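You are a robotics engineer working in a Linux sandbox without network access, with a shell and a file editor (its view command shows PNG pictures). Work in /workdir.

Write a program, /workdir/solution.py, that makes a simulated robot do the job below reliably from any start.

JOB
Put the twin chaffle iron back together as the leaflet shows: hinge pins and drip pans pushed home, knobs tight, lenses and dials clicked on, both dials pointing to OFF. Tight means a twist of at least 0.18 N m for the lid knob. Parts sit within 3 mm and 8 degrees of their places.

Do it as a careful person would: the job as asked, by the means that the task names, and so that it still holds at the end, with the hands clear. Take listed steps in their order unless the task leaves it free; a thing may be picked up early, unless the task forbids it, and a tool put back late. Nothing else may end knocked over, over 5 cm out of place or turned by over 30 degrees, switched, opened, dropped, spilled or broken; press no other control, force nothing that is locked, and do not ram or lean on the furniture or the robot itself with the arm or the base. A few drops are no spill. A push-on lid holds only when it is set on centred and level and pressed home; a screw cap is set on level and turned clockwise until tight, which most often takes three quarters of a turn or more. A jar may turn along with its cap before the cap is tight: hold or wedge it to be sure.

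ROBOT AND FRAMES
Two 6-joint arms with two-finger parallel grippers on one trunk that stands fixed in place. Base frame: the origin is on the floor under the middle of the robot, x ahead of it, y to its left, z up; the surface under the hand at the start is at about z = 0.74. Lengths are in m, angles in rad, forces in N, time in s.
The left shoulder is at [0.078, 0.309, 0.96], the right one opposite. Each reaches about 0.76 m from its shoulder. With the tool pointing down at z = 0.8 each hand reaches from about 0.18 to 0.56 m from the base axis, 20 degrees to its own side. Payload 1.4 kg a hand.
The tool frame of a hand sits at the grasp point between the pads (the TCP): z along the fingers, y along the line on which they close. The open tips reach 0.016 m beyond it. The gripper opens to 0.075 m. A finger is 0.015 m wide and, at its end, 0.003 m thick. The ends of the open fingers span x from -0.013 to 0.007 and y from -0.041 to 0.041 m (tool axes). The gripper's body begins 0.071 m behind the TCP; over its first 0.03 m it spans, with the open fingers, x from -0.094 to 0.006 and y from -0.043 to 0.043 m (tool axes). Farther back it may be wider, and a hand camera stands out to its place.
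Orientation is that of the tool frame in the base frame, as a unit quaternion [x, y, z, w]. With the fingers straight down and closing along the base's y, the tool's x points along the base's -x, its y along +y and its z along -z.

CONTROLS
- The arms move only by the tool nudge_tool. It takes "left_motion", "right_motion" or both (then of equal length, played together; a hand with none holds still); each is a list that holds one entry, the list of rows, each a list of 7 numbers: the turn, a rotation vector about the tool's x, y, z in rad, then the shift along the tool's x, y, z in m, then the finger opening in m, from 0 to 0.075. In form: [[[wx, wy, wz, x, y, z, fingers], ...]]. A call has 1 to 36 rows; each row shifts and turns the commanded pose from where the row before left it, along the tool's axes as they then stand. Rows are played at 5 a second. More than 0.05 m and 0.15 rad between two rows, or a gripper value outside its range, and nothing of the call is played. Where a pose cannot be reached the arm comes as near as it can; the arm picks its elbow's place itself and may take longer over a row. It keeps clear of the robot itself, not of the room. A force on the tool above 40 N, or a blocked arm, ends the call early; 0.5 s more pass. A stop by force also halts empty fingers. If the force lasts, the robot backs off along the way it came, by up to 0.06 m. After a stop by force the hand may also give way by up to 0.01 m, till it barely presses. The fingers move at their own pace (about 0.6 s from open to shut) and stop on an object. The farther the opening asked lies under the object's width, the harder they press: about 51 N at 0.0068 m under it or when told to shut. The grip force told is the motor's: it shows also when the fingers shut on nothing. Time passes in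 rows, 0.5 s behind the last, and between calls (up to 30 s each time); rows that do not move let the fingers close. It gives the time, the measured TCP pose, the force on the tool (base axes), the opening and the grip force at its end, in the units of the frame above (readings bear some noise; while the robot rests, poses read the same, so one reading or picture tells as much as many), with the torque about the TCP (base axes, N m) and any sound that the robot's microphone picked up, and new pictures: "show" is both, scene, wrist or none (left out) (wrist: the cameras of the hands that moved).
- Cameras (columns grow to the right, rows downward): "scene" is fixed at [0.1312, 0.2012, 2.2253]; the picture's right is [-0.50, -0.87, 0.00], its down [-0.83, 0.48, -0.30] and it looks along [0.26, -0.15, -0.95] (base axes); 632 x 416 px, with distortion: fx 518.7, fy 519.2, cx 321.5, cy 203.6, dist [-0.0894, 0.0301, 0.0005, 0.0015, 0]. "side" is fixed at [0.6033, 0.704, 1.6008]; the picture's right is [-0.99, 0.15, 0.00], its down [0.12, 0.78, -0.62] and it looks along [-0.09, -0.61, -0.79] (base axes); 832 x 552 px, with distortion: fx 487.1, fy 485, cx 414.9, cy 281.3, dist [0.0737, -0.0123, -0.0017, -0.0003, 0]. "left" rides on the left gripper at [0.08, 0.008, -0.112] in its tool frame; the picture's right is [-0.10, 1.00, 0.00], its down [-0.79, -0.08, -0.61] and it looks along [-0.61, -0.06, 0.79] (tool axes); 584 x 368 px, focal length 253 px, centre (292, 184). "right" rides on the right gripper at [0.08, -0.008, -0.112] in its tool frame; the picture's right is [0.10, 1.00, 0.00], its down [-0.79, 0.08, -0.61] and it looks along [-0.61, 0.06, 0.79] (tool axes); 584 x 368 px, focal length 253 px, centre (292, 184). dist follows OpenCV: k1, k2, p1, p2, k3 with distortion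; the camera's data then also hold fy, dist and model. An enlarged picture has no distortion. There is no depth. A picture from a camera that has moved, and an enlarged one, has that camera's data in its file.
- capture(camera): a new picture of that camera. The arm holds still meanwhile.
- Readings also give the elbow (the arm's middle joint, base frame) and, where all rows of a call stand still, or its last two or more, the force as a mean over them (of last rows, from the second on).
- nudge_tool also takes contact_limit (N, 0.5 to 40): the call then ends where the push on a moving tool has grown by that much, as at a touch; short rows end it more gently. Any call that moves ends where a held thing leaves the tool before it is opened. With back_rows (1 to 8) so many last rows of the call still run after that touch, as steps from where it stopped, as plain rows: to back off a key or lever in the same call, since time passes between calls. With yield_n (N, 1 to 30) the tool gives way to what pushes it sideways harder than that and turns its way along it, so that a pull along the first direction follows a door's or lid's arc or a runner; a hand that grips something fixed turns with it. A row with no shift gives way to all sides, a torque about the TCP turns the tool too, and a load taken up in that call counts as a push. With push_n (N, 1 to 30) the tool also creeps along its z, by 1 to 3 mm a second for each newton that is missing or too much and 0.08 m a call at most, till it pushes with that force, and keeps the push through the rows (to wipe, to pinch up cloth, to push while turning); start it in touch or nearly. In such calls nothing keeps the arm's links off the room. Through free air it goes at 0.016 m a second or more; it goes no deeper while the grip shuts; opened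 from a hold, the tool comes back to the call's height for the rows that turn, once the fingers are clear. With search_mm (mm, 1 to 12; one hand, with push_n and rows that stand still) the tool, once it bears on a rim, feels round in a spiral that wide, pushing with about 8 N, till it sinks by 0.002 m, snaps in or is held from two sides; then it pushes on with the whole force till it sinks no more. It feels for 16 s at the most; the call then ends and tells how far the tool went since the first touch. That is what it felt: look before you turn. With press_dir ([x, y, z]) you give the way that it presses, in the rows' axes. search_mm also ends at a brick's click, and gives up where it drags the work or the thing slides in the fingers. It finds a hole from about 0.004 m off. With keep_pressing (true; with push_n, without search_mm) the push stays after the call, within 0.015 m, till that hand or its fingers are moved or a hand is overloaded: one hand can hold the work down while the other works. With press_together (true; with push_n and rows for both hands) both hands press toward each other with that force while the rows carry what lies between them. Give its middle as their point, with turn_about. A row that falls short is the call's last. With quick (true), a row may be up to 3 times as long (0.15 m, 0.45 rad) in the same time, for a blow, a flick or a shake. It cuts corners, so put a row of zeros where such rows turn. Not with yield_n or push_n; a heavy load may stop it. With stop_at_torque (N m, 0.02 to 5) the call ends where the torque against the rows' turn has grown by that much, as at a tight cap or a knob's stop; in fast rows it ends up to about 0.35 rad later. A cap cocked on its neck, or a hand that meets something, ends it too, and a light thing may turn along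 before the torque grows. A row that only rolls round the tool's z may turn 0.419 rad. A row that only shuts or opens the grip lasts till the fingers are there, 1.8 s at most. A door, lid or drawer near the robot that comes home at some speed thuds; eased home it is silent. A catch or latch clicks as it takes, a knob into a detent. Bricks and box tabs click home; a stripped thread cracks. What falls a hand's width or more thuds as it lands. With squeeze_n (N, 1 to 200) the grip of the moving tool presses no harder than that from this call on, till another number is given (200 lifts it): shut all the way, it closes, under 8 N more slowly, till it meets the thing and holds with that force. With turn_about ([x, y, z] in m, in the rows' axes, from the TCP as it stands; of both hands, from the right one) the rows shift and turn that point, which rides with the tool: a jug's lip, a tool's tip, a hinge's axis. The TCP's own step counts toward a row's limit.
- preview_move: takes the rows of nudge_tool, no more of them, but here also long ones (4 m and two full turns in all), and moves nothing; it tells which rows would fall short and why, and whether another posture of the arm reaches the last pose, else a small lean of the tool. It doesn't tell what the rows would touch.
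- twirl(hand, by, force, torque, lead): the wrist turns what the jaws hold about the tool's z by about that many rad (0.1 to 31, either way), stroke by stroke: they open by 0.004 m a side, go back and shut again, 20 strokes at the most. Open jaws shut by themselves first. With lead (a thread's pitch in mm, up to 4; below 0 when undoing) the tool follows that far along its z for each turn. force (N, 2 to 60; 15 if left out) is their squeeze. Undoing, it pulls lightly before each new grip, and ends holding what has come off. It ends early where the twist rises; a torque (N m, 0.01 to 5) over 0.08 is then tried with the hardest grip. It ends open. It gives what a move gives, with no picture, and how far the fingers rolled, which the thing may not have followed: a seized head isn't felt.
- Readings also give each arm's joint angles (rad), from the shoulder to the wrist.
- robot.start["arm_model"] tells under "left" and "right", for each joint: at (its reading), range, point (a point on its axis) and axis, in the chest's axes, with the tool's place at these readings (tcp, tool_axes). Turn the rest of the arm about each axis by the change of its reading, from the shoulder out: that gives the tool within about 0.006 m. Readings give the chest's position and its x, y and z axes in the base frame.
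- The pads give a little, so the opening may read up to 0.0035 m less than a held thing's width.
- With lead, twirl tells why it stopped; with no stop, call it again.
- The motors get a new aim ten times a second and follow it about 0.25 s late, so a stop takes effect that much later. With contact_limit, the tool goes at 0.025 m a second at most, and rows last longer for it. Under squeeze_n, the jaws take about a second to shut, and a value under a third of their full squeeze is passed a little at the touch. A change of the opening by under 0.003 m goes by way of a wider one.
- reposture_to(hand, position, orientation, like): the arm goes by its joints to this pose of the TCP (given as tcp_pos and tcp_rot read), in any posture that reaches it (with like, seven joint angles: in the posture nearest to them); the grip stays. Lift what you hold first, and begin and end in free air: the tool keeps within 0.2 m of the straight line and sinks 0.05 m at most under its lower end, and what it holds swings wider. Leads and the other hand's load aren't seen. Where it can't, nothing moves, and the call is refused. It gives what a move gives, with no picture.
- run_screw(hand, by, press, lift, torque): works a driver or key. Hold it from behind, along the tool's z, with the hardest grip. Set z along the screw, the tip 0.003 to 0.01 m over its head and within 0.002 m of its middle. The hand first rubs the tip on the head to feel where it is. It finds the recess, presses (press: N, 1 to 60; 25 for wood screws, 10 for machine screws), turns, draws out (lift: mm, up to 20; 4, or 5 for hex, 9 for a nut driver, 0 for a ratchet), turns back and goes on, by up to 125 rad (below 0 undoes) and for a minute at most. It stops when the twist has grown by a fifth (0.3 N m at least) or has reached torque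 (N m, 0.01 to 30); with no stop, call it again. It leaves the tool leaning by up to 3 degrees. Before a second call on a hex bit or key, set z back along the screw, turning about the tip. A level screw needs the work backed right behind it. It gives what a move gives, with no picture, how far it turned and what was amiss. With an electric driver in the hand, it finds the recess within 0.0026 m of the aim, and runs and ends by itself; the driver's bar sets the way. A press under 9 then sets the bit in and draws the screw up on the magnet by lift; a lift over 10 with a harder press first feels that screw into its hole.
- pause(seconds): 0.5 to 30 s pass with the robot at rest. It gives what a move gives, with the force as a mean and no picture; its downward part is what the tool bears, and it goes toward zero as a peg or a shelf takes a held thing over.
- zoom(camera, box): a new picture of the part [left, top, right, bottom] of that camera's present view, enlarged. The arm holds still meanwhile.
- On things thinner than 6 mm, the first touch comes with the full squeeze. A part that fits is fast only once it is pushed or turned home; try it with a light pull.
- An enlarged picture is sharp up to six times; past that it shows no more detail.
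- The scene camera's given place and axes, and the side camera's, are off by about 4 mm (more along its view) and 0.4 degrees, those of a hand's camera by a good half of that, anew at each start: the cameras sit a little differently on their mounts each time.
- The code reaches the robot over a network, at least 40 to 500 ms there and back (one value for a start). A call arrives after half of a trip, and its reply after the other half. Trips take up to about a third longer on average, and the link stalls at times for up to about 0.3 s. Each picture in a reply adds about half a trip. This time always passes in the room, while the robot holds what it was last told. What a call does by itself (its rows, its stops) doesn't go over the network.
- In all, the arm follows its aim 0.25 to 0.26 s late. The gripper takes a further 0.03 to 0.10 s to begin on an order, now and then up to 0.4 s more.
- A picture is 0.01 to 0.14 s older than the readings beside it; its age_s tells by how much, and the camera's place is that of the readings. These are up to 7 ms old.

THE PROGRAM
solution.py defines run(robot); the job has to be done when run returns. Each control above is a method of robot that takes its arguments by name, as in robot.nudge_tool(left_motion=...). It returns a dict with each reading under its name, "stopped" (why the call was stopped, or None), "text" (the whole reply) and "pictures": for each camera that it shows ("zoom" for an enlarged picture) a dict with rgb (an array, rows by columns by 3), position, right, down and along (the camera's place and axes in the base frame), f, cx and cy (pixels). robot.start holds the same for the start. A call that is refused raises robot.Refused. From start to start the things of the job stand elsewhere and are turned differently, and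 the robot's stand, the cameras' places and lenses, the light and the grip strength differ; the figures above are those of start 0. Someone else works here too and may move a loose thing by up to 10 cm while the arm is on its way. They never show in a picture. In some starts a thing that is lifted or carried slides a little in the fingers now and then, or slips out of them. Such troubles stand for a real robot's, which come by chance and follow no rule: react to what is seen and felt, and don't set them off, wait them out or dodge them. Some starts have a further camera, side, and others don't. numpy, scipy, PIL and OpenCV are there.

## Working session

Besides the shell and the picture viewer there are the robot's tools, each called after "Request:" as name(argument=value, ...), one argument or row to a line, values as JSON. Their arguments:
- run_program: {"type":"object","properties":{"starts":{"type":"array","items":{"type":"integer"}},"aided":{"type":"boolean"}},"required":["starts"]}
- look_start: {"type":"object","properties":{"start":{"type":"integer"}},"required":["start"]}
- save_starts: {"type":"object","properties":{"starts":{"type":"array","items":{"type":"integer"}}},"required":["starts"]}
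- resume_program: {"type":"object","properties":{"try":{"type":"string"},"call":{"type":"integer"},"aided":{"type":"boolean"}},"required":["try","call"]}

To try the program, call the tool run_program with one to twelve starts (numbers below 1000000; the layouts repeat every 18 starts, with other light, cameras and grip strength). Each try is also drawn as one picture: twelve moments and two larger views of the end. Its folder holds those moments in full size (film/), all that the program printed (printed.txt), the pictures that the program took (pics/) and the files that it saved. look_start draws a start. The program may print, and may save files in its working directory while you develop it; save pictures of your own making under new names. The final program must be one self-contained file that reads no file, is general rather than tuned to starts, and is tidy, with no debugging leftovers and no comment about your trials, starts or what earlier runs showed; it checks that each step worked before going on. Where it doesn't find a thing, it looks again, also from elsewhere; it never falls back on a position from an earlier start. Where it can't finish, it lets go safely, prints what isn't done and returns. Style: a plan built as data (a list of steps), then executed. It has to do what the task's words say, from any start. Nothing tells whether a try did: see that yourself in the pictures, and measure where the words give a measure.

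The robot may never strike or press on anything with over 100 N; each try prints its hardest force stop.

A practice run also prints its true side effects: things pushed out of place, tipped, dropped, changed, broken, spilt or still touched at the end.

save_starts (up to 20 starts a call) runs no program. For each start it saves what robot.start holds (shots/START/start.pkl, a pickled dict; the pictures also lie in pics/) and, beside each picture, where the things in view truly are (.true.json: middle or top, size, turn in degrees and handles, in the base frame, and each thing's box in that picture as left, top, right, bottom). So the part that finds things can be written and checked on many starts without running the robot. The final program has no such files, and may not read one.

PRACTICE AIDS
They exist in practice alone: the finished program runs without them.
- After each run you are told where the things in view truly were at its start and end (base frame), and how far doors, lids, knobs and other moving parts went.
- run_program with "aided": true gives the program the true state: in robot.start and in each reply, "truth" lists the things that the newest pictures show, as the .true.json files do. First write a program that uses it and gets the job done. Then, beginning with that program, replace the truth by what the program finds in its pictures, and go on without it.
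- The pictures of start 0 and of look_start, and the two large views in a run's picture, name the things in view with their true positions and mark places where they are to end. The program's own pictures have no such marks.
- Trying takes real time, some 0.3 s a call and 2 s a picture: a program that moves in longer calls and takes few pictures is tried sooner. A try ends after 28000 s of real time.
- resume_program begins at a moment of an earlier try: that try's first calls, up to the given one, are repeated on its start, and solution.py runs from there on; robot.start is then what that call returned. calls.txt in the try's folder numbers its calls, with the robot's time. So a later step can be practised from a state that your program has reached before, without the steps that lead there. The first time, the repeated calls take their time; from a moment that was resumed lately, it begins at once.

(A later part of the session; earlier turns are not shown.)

```bash
cd /workdir; cat src/l_job.py src/f_steps.py src/j_planner.py
```

```text
# ---------------------------------------------------------------- the job

class Job(Skills):
    """Executes the steps of the plan, checks each and tries it anew after a setback."""
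    TRIES = 6

    def prepare(self):
        for hand in self.hands:
            hand.fall_in_step(solve_joints(hand.side, hand.rest))
        self.world.chart()
        self.world.glance()
        for hand in self.hands:
            self.use(hand)
            hand.get_bearings()

    def execute(self, step):
        for _ in range(self.TRIES):
            try:
                thing = self.world.part(step) or self.fetch(step)
                if step.finish in ("shove", "screw"):
                    getattr(self, step.finish)(thing)
                if self.sits_well(thing):
                    return
                if step.finish != "shove":
                    self.carry(step, [thing])
            except Setback as why:
                note("SETBACK", str(step), why)
                self.recover()
        raise Setback(f"the {step} did not come off")

    def fetch(self, step):
        self.use(None)
        if self.world.glance():
            self.look_around()
        return self.carry(step, self.world.loose(step.kind))

    def look_around(self):
        self.world.survey()
        note("survey", [(t.kind.name, t.pose[:2, 3].round(3).tolist()) for t in self.world.things if not t.step])
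        self.world.last_glance = None
        self.world.glance()

    def carry(self, step, things):
        """Brings one of the things to the step's seat, by way of stopovers if need be."""
        for _ in range(4):
            move = self.planner.best_move(step, things) if things else None
            note("move", step, move)
            if move is None:
                break
            self.pick(move.hand, move.thing, move.grip)
            if move.stopover is None:
                self.insert(move.hand, step)
                return move.thing
            self.set_down(move.hand, move.stopover)
        raise Setback(f"there is no way to bring the {step} to its seat")

    def sits_well(self, thing):
        """Whether a part is in its seat, as seen from where the hand is or, in doubt, from other sides."""
        step, verdicts = thing.step, []
        near = [(hand, None) for hand in self.hands if np.linalg.norm(hand.pose[:3, 3] - thing.pose[:3, 3]) < 0.16]
        for hand, pose in itertools.islice(itertools.chain(near, self.planner.viewpoints(thing)), 4):
            if pose is not None:
                self.use(hand)
                hand.travel(pose, 0.06)
            try:
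                fit, base = self.sight_placed(hand, thing)
            except Setback:
                continue
            off = twist_between(step.seat, inverse(base) @ fit.pose)
            lying = (inverse(step.seat) @ inverse(base) @ fit.pose)
            if step.kind is PIN:
                off = np.r_[apply(lying, (0, 0, 0.008)) - (0, 0, 0.008), 0, 0, 0]
            angles = np.array([tilt_of(lying) * (step.kind is not PIN), yaw_of(lying) * (step.kind.repeat > 0)])
            doubt = np.sqrt(np.diag(fit.cover)[:2]).max()
            note("offset", off[:3], angles / DEG / 1e3, round(doubt / MM, 1))
            if doubt < 1.0 * MM:
                verdicts.append(np.linalg.norm(off[:2]) < step.within * MM and abs(off[2]) < 2.6 * MM and np.abs(angles).max() < 5 * DEG)
                if verdicts[-1] or len(verdicts) > 1:
                    break
        if not verdicts:
            thing.step = None
            raise Setback(f"the {step} does not show in its place")
        return verdicts[-1]

    def recover(self):
        """Puts back what a hand still holds, clears the hands and looks at the whole table."""
        for hand in self.hands:
            if hand.load:
                hand.grip(0)
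                if hand.width > 8 * MM:
                    self.set_down(hand, hand.load.home)
                else:
                    hand.unload()
            if np.linalg.norm(hand.pose[:3, 3] - hand.rest[:3, 3]) > 0.05:
                hand.grip(max(hand.opening, hand.width + PLAY))
                hand.glide(backed(hand.pose, 0.03), 0.006, wrench=self.TOUCH)
            hand.park()
        self.look_around()


# ---------------------------------------------------------------- the leaflet as a plan

@dataclass(eq=False)
class Step:
    """One part into one seat. Poses and ways are in the base's frame, lengths in mm.

    The part goes in along its way and first meets the iron when it is `entry` short of the seat; `key` is
    the point of it that has to be lined up best, and it is in when no more than `slack` is left.
    `finish` tells how it is made fast, and it has to end `within` so much of the seat.
    """
    kind: Kind
    where: str
    seat: np.ndarray
    entry: float
    key: tuple
    force: float
    finish: str = "rest"
    way: np.ndarray = field(default_factory=lambda: -UP)
    slack: float = 2.5
    within: float = 2.6

    def __str__(self):
        return f"{self.kind.name} ({self.where})"


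def make_plan():
    sides = (("left", -1), ("right", 1))

    def at(x, y, z, yaw=0.0):
        return flat_pose(x * MM, y * MM, z * MM, yaw)

    def in_well(side, z):
        return at(side * WELL[0], WELL[1], z)

    return [
        *(Step(RING, name, in_well(side, 34), 8, (0, 0, 0), 3) for name, side in sides),
        *(Step(LOWER, name, in_well(side, 43), 7, (0, -60, 0), 2) for name, side in sides),
        *(Step(UPPER, name, in_well(side, 55), 25, (0, 68, 2), 2, "centre", within=2.2) for name, side in sides),
        *(Step(lid, name, in_well(side, 62.5), 28, (0, 50, 0), 2.5, "centre", within=1.8)
          for lid, (name, side) in zip((TEAL, YELLOW), sides)),
        *(Step(PIN, name, at(side * (WELL[0] + 8.4), HINGE[0], HINGE[1] - 8, (side + 1) * math.pi / 2), 41.6, (29, 0, 8), 3,
               "shove", np.array([-side, 0.0, 0.0]), 3.5, 1.8) for name, side in sides),
        *(Step(KNOB, name, in_well(side, 94), 9, (0, 0, 0), 2.5, "screw", slack=5.5) for name, side in sides),
        *(Step(LENS, name, at(side * POSTS[0], POSTS[2], 34), 10, (0, 0, 0), 2.5, "click", slack=4.5) for name, side in sides),
        *(Step(DIAL, name, at(side * POSTS[1], POSTS[2], 34), 10, (0, 0, 0), 2.5, "click", slack=4.5) for name, side in sides),
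        *(Step(PAN, name, at(side * WELL[0], -88, 10), 60, (0, 42, 0), 3, "shove", np.array([0.0, 1.0, 0.0]), 3.5)
          for name, side in sides),
    ]


PLAN = make_plan()


# ---------------------------------------------------------------- choosing hands, grips and stopovers

@dataclass
class Move:
    """A hand takes a thing by one of its grips, or drags, to the stopover or, with none, to its seat."""
    cost: float
    hand: Hand
    thing: Thing
    grip: int
    stopover: np.ndarray = None
    dragged: bool = False


def cheapest(moves):
    return min((move for move in moves if np.isfinite(move.cost)), key=lambda move: move.cost, default=None)


def sample(costs, below, most):
    """The ranks of so many costs at most, picked evenly from those below a bound."""
    ranks = np.flatnonzero(costs < below)
    return ranks[np.random.default_rng(0).permutation(len(ranks))[:most]]


def swept(shape, *poses):
    """The solid that a shape fills on a straight way through these poses."""
    zone = Shape(1)
    zone.solid(np.vstack([apply(pose, shape.hull) for pose in poses]) / MM)
    return zone, np.eye(4)


def seatings(step):
    """Poses in the base's frame at which a part may be let go, each with a cost."""
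    rolls = {0: 0, 60: 1, -60: 1, 30: 4, -30: 4, 15: 4, -15: 4, 45: 4, -45: 4} if step.kind is PIN else {0: 0}
    shorts = (6, 12, 18) if step.finish == "shove" else (0,)
    return [(shift(-step.way * short * MM) @ step.seat @ shift(0, 0, 8 * MM) @ turn(0, roll * DEG) @ shift(0, 0, -8 * MM),
             cost + short / 8) for roll, cost in rolls.items() for short in shorts]


def touches(point, way, depth):
    """Poses at which the shut fingertips, reaching this deep below a point, touch it when they come along the way.

    A pose costs more the higher up on the fingers the touch is.
    """
    family = fingertips([point / MM - (0, 0, depth / MM)])
    z, least, most, thick = np.array(FINGER)[::-1].T
    cuts = np.linspace(16, -30, 24)
    outline = np.vstack([np.c_[np.interp(cuts, z, x), side * np.interp(cuts, z, y), cuts]
                         for x, y in ((least, 0 * thick + 3), (most, thick)) for side in (1, -1)]) * MM
    points = apply(family.poses, outline) - point
    ahead = np.where(points[..., 2] < depth, points @ way, -1)
    family.poses[:, :3, 3] -= np.outer(ahead.max(1), way)
    family.costs += (ahead.max(1) - np.where(points[..., 2] < 0, ahead, -1).max(1)) / (2 * MM)
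    return family


class Planner:
    """Rates tool poses by costs, which are infinite for those that cannot be taken, and picks the cheapest."""

    def __init__(self, world, hands):
        self.world, self.hands, self.shunned = world, hands, []

    def reach_costs(self, hand, tools):
        """The cost for being near a joint's end or like a pose at which something went wrong."""
        room = np.minimum(hand.calibration.room(tools), hand.calibration.room(backed(tools, 0.02)) + 0.03)
        costs = np.where(room > 0.02, (0.14 / np.maximum(room, 0.02)) ** 2, np.inf)
        for pose in self.shunned:
            costs += 4 * (np.linalg.norm(tools[..., :2, 3] - pose[:2, 3], axis=-1) < 0.04) \
                * (np.linalg.norm(tools[..., :3, :3] - pose[:3, :3], axis=(-2, -1)) < 0.5)
        return costs

    def gap_costs(self, tools, openings, solids, costs):
        """Adds the cost for being near the table or these solids."""
        costs = costs + np.zeros(len(tools))
        for opening in np.unique(openings):
            pick = np.flatnonzero(np.isfinite(costs) & (openings == opening))
            gaps = self.world.gaps(tools[pick], hand_balls(min(opening, WIDE)), solids, 5 * MM) / MM
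            costs[pick] += np.where(gaps > -1.5, np.interp(gaps, (-1.5, 0.3, 1, 2, 5), (60, 8, 2.5, 1, 0)), np.inf)
        return costs

    def costs(self, hand, tools, openings, solids, costs=0.0):
        return self.gap_costs(tools, openings, solids, costs + self.reach_costs(hand, tools))

    def take_costs(self, hand, thing, pose, costs=0.0, zones=()):
        grips = thing.kind.grips
        return self.costs(hand, pose @ grips.poses, grips.openings, [*self.world.solids(thing), *zones], costs + grips.costs)

    def best_take(self, thing):
        return cheapest(Move(costs.min(), hand, thing, costs.argmin())
                        for hand in self.hands for costs in [self.take_costs(hand, thing, thing.pose)])

    # ---- seats

    def seat_costs(self, hand, step, seats, grips, widths, solids):
        """Costs of putting a part on each of these seats with the grip of the same rank, over the whole way in."""
        base = self.world.base.pose
        entries = step.seat[:3, 3] - step.way * (step.entry + 4) * MM
        starts = seats.copy()
        starts[:, :3, 3] += np.outer((entries - seats[:, :3, 3]) @ step.way, step.way)
        costs = 0.5 * self.costs(hand, base @ starts @ grips, widths, solids)
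        return self.costs(hand, base @ seats @ grips, widths + PLAY, solids, costs)

    def best_seat_costs(self, hand, step, solids):
        """For each grip of a step's part, the cost of its best way into the seat."""
        grips = step.kind.grips
        costs = np.min([cost + self.seat_costs(hand, step, np.tile(seat, (len(grips.poses), 1, 1)), grips.poses, grips.widths, solids)
                        for seat, cost in seatings(step)], axis=0)
        return costs if step.kind.repeat else np.tile(costs.reshape(len(ANY), -1).min(0), len(ANY))

    def best_seat(self, hand, step, near=None):
        """The best seat for the part as the hand now holds it; one that is turned little from a given pose."""
        yaws = [0] if step.kind.repeat else np.arange(0, 360, 5) * DEG
        seats, costs = map(np.array, zip(*[(seat @ turn(2, yaw), cost) for seat, cost in seatings(step) for yaw in yaws]))
        if near is not None:
            costs = costs + 10 * np.linalg.norm((self.world.base.pose @ seats - near)[:, :3, :3], axis=(1, 2))
        costs = costs + self.seat_costs(hand, step, seats, inverse(hand.held), np.full(len(seats), hand.width),
                                        self.world.solids(hand.load))
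        if np.isinf(costs.min()):
            raise Setback(f"the {step} cannot be put in from this grip")
        return seats[costs.argmin()]

    def best_push(self, thing, point, way, distance, depth):
        """The hand and its first pose for pushing a thing at this point by this distance along the way."""
        family, best = touches(point, way, depth), []
        for hand in self.hands:
            costs = family.costs
            for along in (-8 * MM, distance / 2, distance + 3 * MM):
                costs = self.costs(hand, shift(along * way) @ family.poses, family.widths, self.world.solids(thing), costs)
            best.append(Move(costs.min(), hand, thing, costs.argmin()))
        best = cheapest(best)
        if best is None:
            raise Setback(f"the {thing.step} cannot be pushed")
        note("push", best.hand.name, round(best.cost, 1), round(distance / MM, 1))
        return best.hand, family.poses[best.grip]

    def best_stroke(self, thing):
        """The hand and the row of grips, in a round thing's frame, by which it is turned clockwise farthest at a time."""
        grips, best = thing.kind.grips, []
        for hand in self.hands:
            costs = self.costs(hand, thing.pose @ grips.poses, grips.widths + 4 * PLAY, self.world.solids(thing), grips.costs)
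            for count in range(3, 16):
                runs = (np.arange(len(ANY))[:, None] - np.arange(count)) % len(ANY)
                runs = np.arange(len(costs)).reshape(len(ANY), -1)[runs].swapaxes(1, 2).reshape(-1, count)
                scores = costs[runs].max(1) + costs[runs].mean(1) + 40 / (count - 1)
                best.append(Move(scores.min(), hand, thing, runs[scores.argmin()]))
        best = cheapest(best)
        if best is None:
            raise Setback(f"the {thing.step} cannot be turned")
        note("stroke", best.hand.name, round(best.cost, 1), len(best.grip))
        return best.hand, grips.poses[best.grip]

    def viewpoints(self, thing):
        """Hands with poses from which they see a thing from above, the best first and each from another side."""
        top = apply(thing.pose, thing.kind.shape.hull).max(0)[2]
        family, choices = grips((np.r_[thing.pose[:2, 3], top + 0.04] / MM, 60, ANY, 0, 0)), []
        for hand in self.hands:
            costs = self.costs(hand, family.poses, family.widths, self.world.solids(), family.costs)
            choices += [(cost, hand, pose) for cost, pose in zip(costs, family.poses) if cost < 20]
        while choices:
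            _, hand, pose = min(choices, key=lambda choice: choice[0])
            yield hand, pose
            choices = [choice for choice in choices if choice[2][:3, 1] @ pose[:3, 1] < 0.6]

    # ---- moves over the table

    def lane(self, step):
        """The room that a part and the hand need before the seat."""
        base = self.world.base.pose
        return swept(step.kind.shape, base @ step.seat, base @ shift(-step.way * (step.entry + 50) * MM) @ step.seat)

    def stopovers(self, thing, zones):
        """Poses on the table where the thing would stand well clear of the edge, of these zones and of all else."""
        x, y, yaw = mesh(np.arange(0.2, 0.66, 0.02), np.arange(-0.6, 0.61, 0.025), np.arange(0, 360, 20) * DEG).T
        poses = flat_pose(x, y, TABLE, yaw)[::1 if thing.kind.repeat else 18]
        corners = thing.kind.shape.hull[:, :2]
        corners = np.vstack([corners[ConvexHull(corners).vertices], [0, 0]])
        free = np.zeros((500, 800), np.uint8)
        cv2.fillConvexPoly(free, ((self.world.top + (0, 0.8)) / (2 * MM))[:, ::-1].astype(np.int32), 1)
        for shape, pose in (*self.world.solids(thing), *zones, *(self.lane(step) for step in PLAN if step.kind is PAN)):
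            cv2.fillConvexPoly(free, cv2.convexHull(((apply(pose, shape.hull)[:, 1::-1] + (0.8, 0)) / (2 * MM)).astype(np.int32)), 0)
        room = cv2.distanceTransform(free, cv2.DIST_L2, 3) * 2 * MM
        outline = np.vstack([corners, 0.5 * (corners + np.roll(corners, 1, 0)), 0.5 * corners])
        cells = ((apply(poses, np.c_[outline, np.zeros(len(outline))])[..., :2] + (0, 0.8)) / (2 * MM)).astype(int)
        return poses[sample(-room[cells[..., 0], cells[..., 1]].min(1), -0.02, 700)]

    def via_stopover(self, thing, takes, gives, zones=()):
        """Good first carries to a stopover, given each hand's costs for taking and for seating by each grip."""
        poses, grips = self.stopovers(thing, zones), thing.kind.grips

        def quick(table):
            """For each stopover, the cost by reach alone."""
            best = np.full(len(poses), np.inf)
            for hand, costs in table.items():
                few = sample(costs, min(costs.min() + 10, 1e3), 30)
                best = np.minimum(best, (costs[few] + self.reach_costs(hand, poses[:, None] @ grips.poses[few])).min(1, initial=np.inf))
            return best

        way = 6 * np.linalg.norm(poses[:, :3, 3] - thing.pose[:3, 3], axis=1)
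        bounds, moves = quick(takes) + np.minimum(quick(gives), 50 + 50 * poses[:, 0, 3]) + way, []
        for i in np.argsort(bounds)[:40]:
            if np.isinf(bounds[i]) or sum(move.cost < 50 for move in moves) > 8:
                break
            onward = min(self.take_costs(hand, thing, poses[i], costs, zones).min() for hand, costs in gives.items())
            for hand, costs in takes.items():
                costs = self.take_costs(hand, thing, poses[i], costs - grips.costs)
                moves.append(Move(8 + costs.min() + min(onward, 50 + 50 * poses[i, 0, 3]) + way[i], hand, thing, costs.argmin(), poses[i]))
        return moves

    def best_aside(self, thing, zones):
        """The carry that takes a thing to the table outside these zones, or None."""
        takes = {hand: self.take_costs(hand, thing, thing.pose) for hand in self.hands}
        return cheapest(self.via_stopover(thing, takes, dict.fromkeys(self.hands, 0 * thing.kind.grips.costs), zones))

    def drag_costs(self, hand, thing, solids):
        """The cost of each of a thing's drags, and the way toward the hand's shoulder; shut fingertips have to hook the thing."""
        drags, way = thing.kind.drags, unit((shoulder(hand.side) - thing.pose[:3, 3]) * (1, 1, 0))
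        tools = thing.pose @ drags.poses
        costs = drags.costs + self.reach_costs(hand, tools)
        hooks = np.flatnonzero(np.isfinite(costs) & (drags.widths == 0))
        tips = np.array([apply(tools[hooks], TIPS[None])[:, 0] + length * way for length in np.arange(0, 0.05, 0.002)])
        gaps = thing.kind.shape.distance(apply(inverse(thing.pose), tips.reshape(-1, 3))).reshape(len(tips), -1)
        costs[hooks[gaps.min(0) > 2.5 * MM]] = np.inf
        costs[np.argsort(costs)[2500:]] = np.inf
        return self.gap_costs(tools, drags.openings, [thing.solid, *solids], costs), way

    def drags(self, thing):
        """Ways to slide a thing over free table to where it is easier to grip."""
        drags, solids, moves = thing.kind.drags, self.world.solids(thing), []
        rim = thing.kind.shape.hull * (1, 1, 0) + (0, 0, 8 * MM)
        for hand in self.hands:
            starts, way = self.drag_costs(hand, thing, solids)
            few = np.argsort(starts)[:min(40, np.isfinite(starts).sum())]
            for length, angle in mesh((0.04, 0.07, 0.1), np.arange(0, 360, 20) * DEG) if len(few) else ():
                path = np.array(line(thing.pose, shift(length * rotation(angle * UP) @ way) @ thing.pose, 6))
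                if self.world.gaps(path, np.c_[rim, np.zeros(len(rim))], solids).min() > 6 * MM:
                    costs = starts[few] + 60 * abs(np.linalg.norm(path[-1, :2, 3] - shoulder(hand.side)[:2]) - 0.45)
                    for pose in path[[2, 5]]:
                        costs = costs + self.costs(hand, raised(pose, 3 * MM) @ drags.poses[few], 0 * few, solids) / 4
                    if np.isfinite(costs.min()):
                        onward = min(25, *(self.take_costs(other, thing, path[-1]).min() for other in self.hands))
                        moves.append(Move(12 + costs.min() + onward, hand, thing, few[costs.argmin()], path[-1], True))
        return moves

    def best_move(self, step, things):
        """The next move that brings one of the things toward the step's seat, or None if none can be moved."""
        seat, moves = (self.world.base.pose @ step.seat)[:3, 3], []
        gives = {hand: self.best_seat_costs(hand, step, self.world.solids(*things)) for hand in self.hands}
        takes = {thing: {hand: self.take_costs(hand, thing, thing.pose) for hand in self.hands} for thing in things}
        for thing, hand in itertools.product(things, self.hands):
            costs = takes[thing][hand] + gives[hand] + 10 * np.linalg.norm(thing.pose[:3, 3] - seat)
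            moves.append(Move(costs.min(), hand, thing, costs.argmin()))
        if all(move.cost > 16 for move in moves):
            for move in [move for thing in things for move in self.via_stopover(thing, takes[thing], gives)]:
                move.cost += 10 * np.linalg.norm(move.stopover[:3, 3] - seat)
                moves.append(move)
        if step.kind.drags and all(move.cost > 35 for move in moves):
            moves += [move for thing in things if thing.step is None for move in self.drags(thing)]
        return cheapest(moves)

    # ---- where the base stands

    def seat_trouble(self, step):
        """A function that gives the cost of a step's best way in if the base were slid by a given shift."""
        base, grips = self.world.base.pose, step.kind.grips
        solids = [self.world.base.solid, *((done.kind.shape, base @ done.seat) for done in PLAN[:PLAN.index(step)])]
        seats, costs = map(np.array, zip(*seatings(step)))
        tools = ((base @ seats)[:, None] @ grips.poses).reshape(-1, 4, 4)
        costs = costs[:, None] + self.gap_costs(raised(grips.poses, TABLE), grips.openings, [], grips.costs)
        costs = self.gap_costs(tools, np.tile(grips.widths + PLAY, len(seats)), solids, costs.ravel())
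        few = sample(costs, costs.min() + 6, 250)
        back = shift(-base[:3, :3] @ step.way * step.entry * MM)
        return lambda slide: min((costs[few] + self.reach_costs(hand, slide @ tools[few])
                                  + 0.5 * self.reach_costs(hand, slide @ back @ tools[few])).min() for hand in self.hands)

    def take_trouble(self, thing):
        """A function that gives the cost of getting hold of a thing if the base, with its lids on, were slid by a given shift."""
        base, grips, choices = self.world.base.pose, thing.kind.grips, []
        iron = [self.world.base.solid, *((step.kind.shape, base @ step.seat) for step in PLAN if step.kind in (TEAL, YELLOW))]
        for hand in self.hands:
            costs = self.costs(hand, thing.pose @ grips.poses, grips.openings, self.world.fixed, grips.costs)
            few = sample(costs, 40, 60)
            choices.append((thing.pose @ grips.poses[few], costs[few]))
            if thing.kind.drags and thing.pose[0, 3] > base[0, 3]:
                costs, way = self.drag_costs(hand, thing, self.world.fixed)
                few = sample(costs, costs.min() + 8, 60)
                choices.append((shift(0.045 * way) @ thing.pose @ thing.kind.drags.poses[few], costs[few] + 8))
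        tools, costs = map(np.concatenate, zip(*choices))
        balls = hand_balls(grips.openings[0])

        def trouble(slide):
            gaps = self.world.gaps(raised(tools, 0.03), balls, [(shape, raised(slide @ pose, 0.03)) for shape, pose in iron])
            return (costs + np.interp(gaps / MM, (0, 4, 10, 22), (100, 25, 8, 0))).min(initial=np.inf)

        return trouble

    def best_slide(self, steps):
        """The drag of the base after which the seats of these steps and all parts are best in reach; None if it may stay."""
        base, drags = self.world.base, BASE.drags
        troubles = {step: self.seat_trouble(step) for step in steps}
        troubles.update({thing: self.take_trouble(thing) for thing in self.world.loose()})
        now = {key: np.clip(trouble(np.eye(4)) - 6, 0, 100) for key, trouble in troubles.items()}
        note("trouble", [(key.kind.name, round(float(value))) for key, value in now.items() if value > 0.5])
        hindrance = {thing: 5 + getattr(self.best_take(thing), "cost", np.inf) for thing in self.world.loose()}
        choices, best = [], Move(sum(now.values()), None, base, 0)
        for slide in [shift(x, y, 0) for x, y in mesh(np.arange(-0.16, 0.05, 0.02), np.arange(-0.24, 0.25, 0.02))]:
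            in_way = self.world.within(swept(BASE.shape, base.pose, slide @ base.pose))
            cost = 10 + 30 * np.linalg.norm(slide[:3, 3]) + sum(hindrance[thing] for thing in in_way)
            if cost < best.cost and all(BASE.shape.distance(apply(inverse(slide @ base.pose) @ pose, np.linspace(*shape.hull[[0, 4]], 20))).min()
                                        > 0.02 for shape, pose in self.world.fixed):
                choices.append((cost, slide, in_way))
        for cost, slide, in_way in sorted(choices, key=lambda choice: choice[0]):
            for key in sorted(now, key=now.get, reverse=True):
                if cost < best.cost and key not in in_way:
                    cost += np.clip(troubles[key](slide) - 6, 0, 100)
            for hand in self.hands if cost < best.cost else ():
                costs = sum(self.reach_costs(hand, pose @ drags.poses) for pose in (base.pose, slide @ base.pose)) + drags.costs
                best = cheapest([best, Move(cost + costs.min(), hand, base, costs.argmin(), slide @ base.pose, True)])
        return best if best.hand else None
```

```bash
cd /workdir; cat src/h_world.py src/i_hand.py
```

```text
# ---------------------------------------------------------------- what lies where

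@dataclass(eq=False)
class Thing:
    """The base or a part. Once it has a step, it is on the base and moves with it; home is where it last stood on the table."""
    kind: Kind
    pose: np.ndarray
    step: object = None
    home: np.ndarray = None

    @property
    def solid(self):
        return self.kind.shape, self.pose

    @property
    def surround(self):
        return apply(self.pose, 1.3 * self.kind.shape.hull)


def level(pose, height=TABLE):
    return flat_pose(pose[0, 3], pose[1, 3], height, yaw_of(pose))


def zoom_box(view, pixels, most):
    """The least box of the picture's own shape that holds the pixels, enlarging by so much at most."""
    half = view.size / 2 * np.clip((np.ptp(pixels, axis=0) / view.size).max(), 1 / most, 1)
    middle = np.clip((pixels.min(0) + pixels.max(0)) / 2, half, view.size - half)
    return [int(round(v)) for v in (*(middle - half), *(middle + half))]


class World:
    """The table and the things on it, as the scene camera and the hands have seen them."""
    SOUGHT = (TEAL, YELLOW, LOWER, UPPER, RING, PAN, KNOB, DIAL, LENS, PIN)

    def __init__(self, robot):
        self.robot, self.things, self.fixed = robot, [], []
        self.base = self.eye = self.map = self.top = self.box = self.last_glance = None

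    def solids(self, *but):
        return self.fixed + [thing.solid for thing in self.things if thing not in but]

    def loose(self, kind=None):
        return [thing for thing in self.things if thing.step is None and thing is not self.base and kind in (None, thing.kind)]

    def within(self, zone):
        """The loose things that are in this solid or next to it."""
        shape, pose = zone
        return [thing for thing in self.loose() if shape.distance(apply(inverse(pose) @ thing.pose, thing.kind.shape.hull)).min() < 0.014]

    def part(self, step):
        return next((thing for thing in self.things if thing.step is step), None)

    def move_base(self, pose):
        change, self.base.pose = pose @ inverse(self.base.pose), pose
        for thing in self.things:
            if thing.step:
                thing.pose = change @ thing.pose

    def gaps(self, poses, balls, solids, far=0.03):
        """For each pose, the least gap between the balls that ride with it and the table or these solids."""
        points = apply(poses, balls[:, :3]).reshape(-1, 3)
        radii = np.tile(balls[:, 3], len(poses))
        gaps = np.minimum(points[:, 2] - TABLE - radii, far)
        for shape, pose in solids:
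            corners = apply(pose, shape.hull)
            outside = np.maximum(corners.min(0) - points, points - corners.max(0)).max(1)
            near = np.flatnonzero(outside - radii < gaps)
            gaps[near] = np.minimum(gaps[near], shape.distance(apply(inverse(pose), points[near])) - radii[near])
        return gaps.reshape(len(poses), len(balls)).min(1, initial=far)

    def overview(self):
        """Enlarged scene pictures that cover the arms' reach at about 1 mm a pixel."""
        wide = View(self.robot.capture(camera="scene")["pictures"]["scene"], self.eye)
        places = mesh(np.arange(0.13, 0.9, 0.02), np.arange(-0.74, 0.75, 0.02), [TABLE])
        pixels, depth = wide.project(places[np.hypot(places[:, 0], np.abs(places[:, 1]) - 0.3) < 0.9])
        pixels, times = pixels[wide.inside(pixels)], np.clip(np.median(depth) / wide.focal / MM, 1, 6)
        self.box = zoom_box(wide, pixels, 6)
        size, boxes = 0.92 * wide.size / times, []
        rows = np.linspace(pixels[:, 1].min(), pixels[:, 1].max(), math.ceil(np.ptp(pixels[:, 1]) / size[1]) + 1)
        for top, bottom in zip(rows, rows[1:]):
            strip = pixels[(pixels[:, 1] >= top) & (pixels[:, 1] <= bottom), 0]
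            columns = np.linspace(strip.min(), strip.max(), math.ceil(np.ptp(strip) / size[0]) + 1)
            boxes += [zoom_box(wide, np.array([[left, top], [right, bottom]]), times) for left, right in zip(columns, columns[1:])]
        return [View(self.robot.zoom(camera="scene", box=box)["pictures"]["zoom"], wide.pose) for box in boxes]

    def colours_on_table(self, view):
        """The colours of a view from above, with all ruled out but the table top; notes its outline and the leaflet."""
        middle = view.project(mesh(np.linspace(0.3, 0.7, 60), np.linspace(-0.45, 0.45, 120), [TABLE]))[0].astype(int)
        colours = Colours(view, np.median(Colours.features(view.rgb[None, middle[:, 1], middle[:, 0]])[0], 0))
        self.top = colours.largest("table")
        if len(self.top) < 3:
            raise Setback("the table is not in view")
        colours.rule_out(255 - self.table_mask(view))
        paper = colours.largest("white")
        if len(paper) and np.ptp(paper[:, 1]) > 0.2:
            left, right = (paper[np.argmax(paper @ (-1, 0.5 * side))] for side in (1, -1))
            self.fixed = [(leaflet_shape(np.linalg.norm(left - right) / MM),
                           flat_pose(*(left + right) / 2, TABLE, math.atan2(right[0] - left[0], left[1] - right[1])))]
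        colours.rule_out(view.covered(self.fixed, 4))
        return colours

    def table_mask(self, view):
        places = view.on_plane(mesh(*(np.arange(2, n, 4) for n in view.size)), TABLE)
        faces = ConvexHull(self.top).equations
        inside = ((places[:, :2] @ faces[:, :2].T + faces[:, 2]).max(1) < 0).reshape((view.size + 1) // 4).T
        return cv2.resize(inside.astype(np.uint8) * 255, tuple(view.size), interpolation=cv2.INTER_NEAREST)

    def find(self, kind, colours, others, doubt=0.0):
        """The pose of the likeliest thing of this kind that stands on the table in a view, or None."""
        view = colours.view
        for _ in range(3):
            pose, score = colours.best_place(kind, TABLE)
            if score < 0.45:
                break
            cover = spread((3, 3, 0.1), (0.05, 0.05, 0.3 / max(kind.shape.radius, 0.05))) + doubt
            fits = [fit_pose([view], kind.shape, pose @ turn(2, flip), cover, others) for flip in (0, math.pi)[:1 + (kind is BASE)]]
            fit = max(fits, key=lambda fit: fit.seen)
            pose = pointing([view], fit.pose) if kind is DIAL else fit.pose
            colours.rule_out(view.covered([(kind.shape, fit.pose)], 3))
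            if pose is not None and fit.seen * score > 0.2:
                return level(pose)
        return None

    def chart(self):
        """The first look: takes the scene camera's height from the base's size, finds the parts and maps the table."""
        views = self.overview()
        view = TableMap(views).view
        rough = self.find(BASE, self.colours_on_table(view), [])
        if rough is None:
            raise Setback("the base is not in view")
        seen = fit_pose(views, BASE.shape, rough, spread((4, 4, 8), (0.01, 0.01, 0.5))).pose
        self.eye = shift(0, 0, TABLE - seen[2, 3]) @ views[0].pose
        for view in views:
            view.pose = self.eye
        self.map = TableMap(views)
        self.survey(self.map.view)
        view = self.map.view
        self.map.learn((self.table_mask(view) & ~view.covered(self.solids(), 3)).T > 0)

    def survey(self, view=None):
        """Finds the base and all loose parts anew."""
        view = view or TableMap(self.overview()).view
        colours = self.colours_on_table(view)
        placed = [thing for thing in self.things if thing.step]
        pose = self.find(BASE, colours, [])
        if pose is None:
            raise Setback("the base is not in view")
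        self.base = self.base or Thing(BASE, pose)
        self.things = [self.base, *placed]
        self.move_base(pose)
        colours.rule_out(view.covered(self.solids(), 3))
        for kind in self.SOUGHT:
            for _ in range(self.missing(kind)):
                pose = self.find(kind, colours, self.solids())
                if pose is not None:
                    self.things.append(Thing(kind, pose))

    def missing(self, kind):
        return sum(step.kind is kind for step in PLAN) - sum(thing.kind is kind for thing in self.things)

    def glance(self):
        """Whether a loose thing has left the place where the last glance showed it."""
        view = View(self.robot.zoom(camera="scene", box=self.box)["pictures"]["zoom"], self.eye)
        now = cv2.blur(Colours.features(view.rgb), (3, 3)) / np.float32([0.06, 0.07, 0.3])
        before, places = self.last_glance or (now, {})
        loose = {thing: thing.pose for thing in self.loose()}
        self.last_glance = now, loose
        changed = np.linalg.norm(now - before - np.median(now - before, (0, 1)), axis=2) > 1.5
        shares = [changed[view.covered([thing.solid]) > 0].mean() for thing, pose in loose.items()
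                  if thing in places and np.linalg.norm(twist_between(pose, places[thing])[:3]) < 4 * MM]
        note("glance", [round(float(share), 2) for share in shares if share > 0.02])
        return max(shares, default=0) > 0.25


# ---------------------------------------------------------------- an arm with its camera, among the things

TIPS = np.array([0.0, 0.0, 0.016])


def raised(pose, height):
    return shift(0, 0, height) @ pose


def backed(tools, distance):
    """Tool poses drawn back upward in the plane of their fingers."""
    out = tools.copy()
    out[..., :3, 3] += distance * unit(UP - tools[..., :3, 1] * tools[..., 2:3, 1])
    return out


class Hand(Arm):
    """Travels clear of the things, looks at them, and keeps track of the part that it holds."""
    MOUNTS = {1: (-0.4966, -0.5477, 1.6011), -1: (-0.5332, -0.4838, 1.4148)}
    FINGERS_BOX = [146, 110, 438, 294]

    def __init__(self, robot, name, world):
        super().__init__(robot, name)
        self.world, self.load, self.held, self.table_colour = world, None, None, None
        self.mount = twisted(shift(0.0796, 0.0078 * self.side, -0.1118), np.r_[0, 0, 0, self.MOUNTS[self.side]])
        self.rest = shift(shoulder(self.side)) @ turn(2, 1.3 * self.side) @ shift(0.22, 0, 0.04) @ POINTING_DOWN

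    def read(self, reply):
        super().read(reply)
        if getattr(self, "load", None):
            self.load.pose = self.pose @ self.held

    @property
    def solid(self):
        return hand_shape(min(self.width, WIDE)), self.pose

    def balls(self, opening):
        balls = hand_balls(opening)
        if self.load:
            corners = apply(self.held, self.load.kind.shape.hull)
            balls = np.vstack([balls, np.c_[corners, np.full(len(corners), 3 * MM)]])
        return balls

    def travel(self, goal, opening=None, margin=0.012):
        """Goes to a pose, up at first and down at last, and no higher than it takes to clear all things."""
        balls = self.balls(max(self.width, opening or 0))
        start, end = self.calibration.true_joints(np.array([self.pose, goal]))
        count = 2 + math.ceil(np.abs(end - start) @ (0.5, 0.4, 0.3, 0.15, 0.12, 0.08) / 0.025)
        foot, seat = self.calibration.ends()
        path = np.array([foot @ chain(self.side, start + (end - start) * share)[0] @ seat
                         for share in 0.5 - 0.5 * np.cos(np.linspace(0, math.pi, count))])
        lifts, solids = np.zeros(count), self.world.solids(self.load)
        for _ in range(30):
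            poses = path.copy()
            poses[:, 2, 3] += lifts
            close = (self.world.gaps(poses, balls, solids) < margin) | (body_gap(poses) < 0.028)
            if not close.any():
                break
            lifts += 0.008 * close
            lifts = np.minimum(np.maximum.accumulate(lifts), np.maximum.accumulate(lifts[::-1])[::-1])
        else:
            raise Setback("there is no free way")
        path[:, 2, 3] += np.max([np.pad(lifts, 2, "edge")[i:i + count] for i in range(5)], axis=0)
        self.follow([*self.steps(self.pose, path[0]), *path, *self.steps(path[-1], goal)], opening=opening)

    @staticmethod
    def steps(start, end, length=0.015):
        """Poses along a line that slow down toward its end."""
        twist = twist_between(start, end)
        count = 2 + int(1.6 * max(np.linalg.norm(twist[:3]), 0.15 * np.linalg.norm(twist[3:])) / length)
        return [twisted(start, twist * math.sin(0.5 * math.pi * i / (count + 0.5)) / math.sin(0.5 * math.pi * count / (count + 0.5)))
                for i in range(1, count + 1)]

    def glide(self, goal, length=0.012, **options):
        self.follow(self.steps(self.pose, goal, length), **options)

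    def settle(self, goal, within):
        """Glides to a pose and corrects until the fingertips read as being there."""
        for _ in range(3):
            self.glide(goal, 0.006)
            if np.linalg.norm(apply(goal, TIPS) - apply(self.pose, TIPS)) < within:
                break

    def grip(self, opening, **options):
        if not self.in_step:
            self.fall_in_step(self.joints + self.lag.state[:6])
        self.play([self.aim], opening, **options)

    def park(self):
        if np.linalg.norm(self.pose[:3, 3] - self.rest[:3, 3]) > 0.05:
            self.travel(self.rest, margin=0.025)

    def doubt(self, point):
        """The covariance of the hand's pose, as a twist about this point."""
        pose, slope = self.calibration.tool(self.joints)
        return carried(slope @ self.calibration.cover @ slope.T, pose[:3, 3], point)

    def look(self):
        """Takes a picture; the table's speckles in it correct the arm's calibration."""
        view = View(self.robot.capture(camera=self.name)["pictures"][self.name], self.pose @ self.mount)
        eye = view.pose[:3, 3]
        bare = ~view.covered([self.solid, *self.world.solids()], 5)
        fit = self.world.map.locate(view, 4 * self.doubt(eye) + spread(1, 0.3), bare)
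        if fit:
            seen = fit.pose @ inverse(self.mount)
            cover = carried(fit.cover + spread(0.3, 0.08), eye, seen[:3, 3])
            self.calibration.update(self.joints, seen, np.linalg.inv(cover))
            bare &= self.world.table_mask(view)
            self.table_colour = np.median(Colours.features(view.rgb[None, bare > 0][:, ::5])[0], 0)
            self.read(self.reply)
        view.pose, view.located = self.pose @ self.mount, bool(fit)
        return view

    def close_views(self, points):
        """A wide picture and an enlarged one of these points."""
        view = self.look()
        box = zoom_box(view, np.clip(view.project(points)[0], 0, view.size), 4)
        return [view, View(self.robot.zoom(camera=self.name, box=box)["pictures"]["zoom"], view.pose)]

    def get_bearings(self):
        """Measures the camera's mount on the fingers, then the arm's errors from a few poses over the table."""
        for i, (reach, swing, heading, tilt) in enumerate(((0.33, 0, 0, 0), (0.42, -0.4, 0.4, 15), (0.45, 0.2, -0.7, 30),
                                                           (0.36, -0.3, -1.3, 0), (0.48, -0.1, -0.1, 25))):
            place = shoulder(self.side) + reach * np.array([math.cos(swing), self.side * math.sin(swing), 0])
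            self.travel(shift(*place[:2], TABLE + 0.15) @ hand_turn(heading * self.side, tilt * DEG), WIDE, 0.029)
            if i == 0:
                view = View(self.robot.zoom(camera=self.name, box=self.FINGERS_BOX)["pictures"]["zoom"], self.mount)
                fit = fit_pose([view], hand_shape(WIDE), np.eye(4), spread((1.5, 1.5, 4), 0.25, self.mount))
                self.mount = inverse(fit.pose) @ self.mount if fit.seen > 0.3 else self.mount
            self.look()

    def see(self, thing, views, shift_mm, turn_deg):
        """Fits a thing that does not move with the hand; the result holds in the hand's present reckoning."""
        cover = spread(shift_mm, turn_deg) + self.doubt(thing.pose[:3, 3])
        return self.fit(thing, views, thing.pose, cover)

    def see_load(self, views, shift_mm, turn_deg):
        """Fits the held part, which may have shifted along and turned about the tool's axes by so much."""
        cover = carried(spread(shift_mm, turn_deg, self.pose), apply(self.pose, (0, 0, 0.01)), self.load.pose[:3, 3])
        return self.fit(self.load, views, self.load.pose, cover)

    def fit(self, thing, views, prior, cover):
        fit = fit_pose(views, thing.kind.shape, prior, cover, [self.solid, *self.world.solids(thing)])
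        turned = pointing(views, fit.pose) if thing.kind is DIAL else None
        fit.pose = fit.pose if turned is None else turned
        return fit

    def hold(self, thing, pose):
        self.load, self.held, thing.pose = thing, inverse(self.pose) @ pose, pose
        self.burden = self.held[:3, 3]

    def unload(self):
        self.load = None
        self.lag.weigh(0, 0)

    def shows(self, view, thing, pose):
        """How well the thing's colours show at this pose; None if too little of it is in view."""
        colours, odds, total = Colours(view, self.table_colour), [], 0
        for colour, spots in thing.kind.shape.spots.items():
            if colour != "table":
                points, total = apply(pose, spots), total + len(spots)
                free = view.inside(view.project(points)[0], 2)
                for shape, place in (self.solid, *self.world.solids(thing)):
                    free &= ~shape.hides(apply(inverse(place), points), apply(inverse(place), view.pose[:3, 3]))
                odds += list(colours.at(colour, points[None])[0, free])
        return np.mean(odds) if len(odds) > 0.3 * total else None
```

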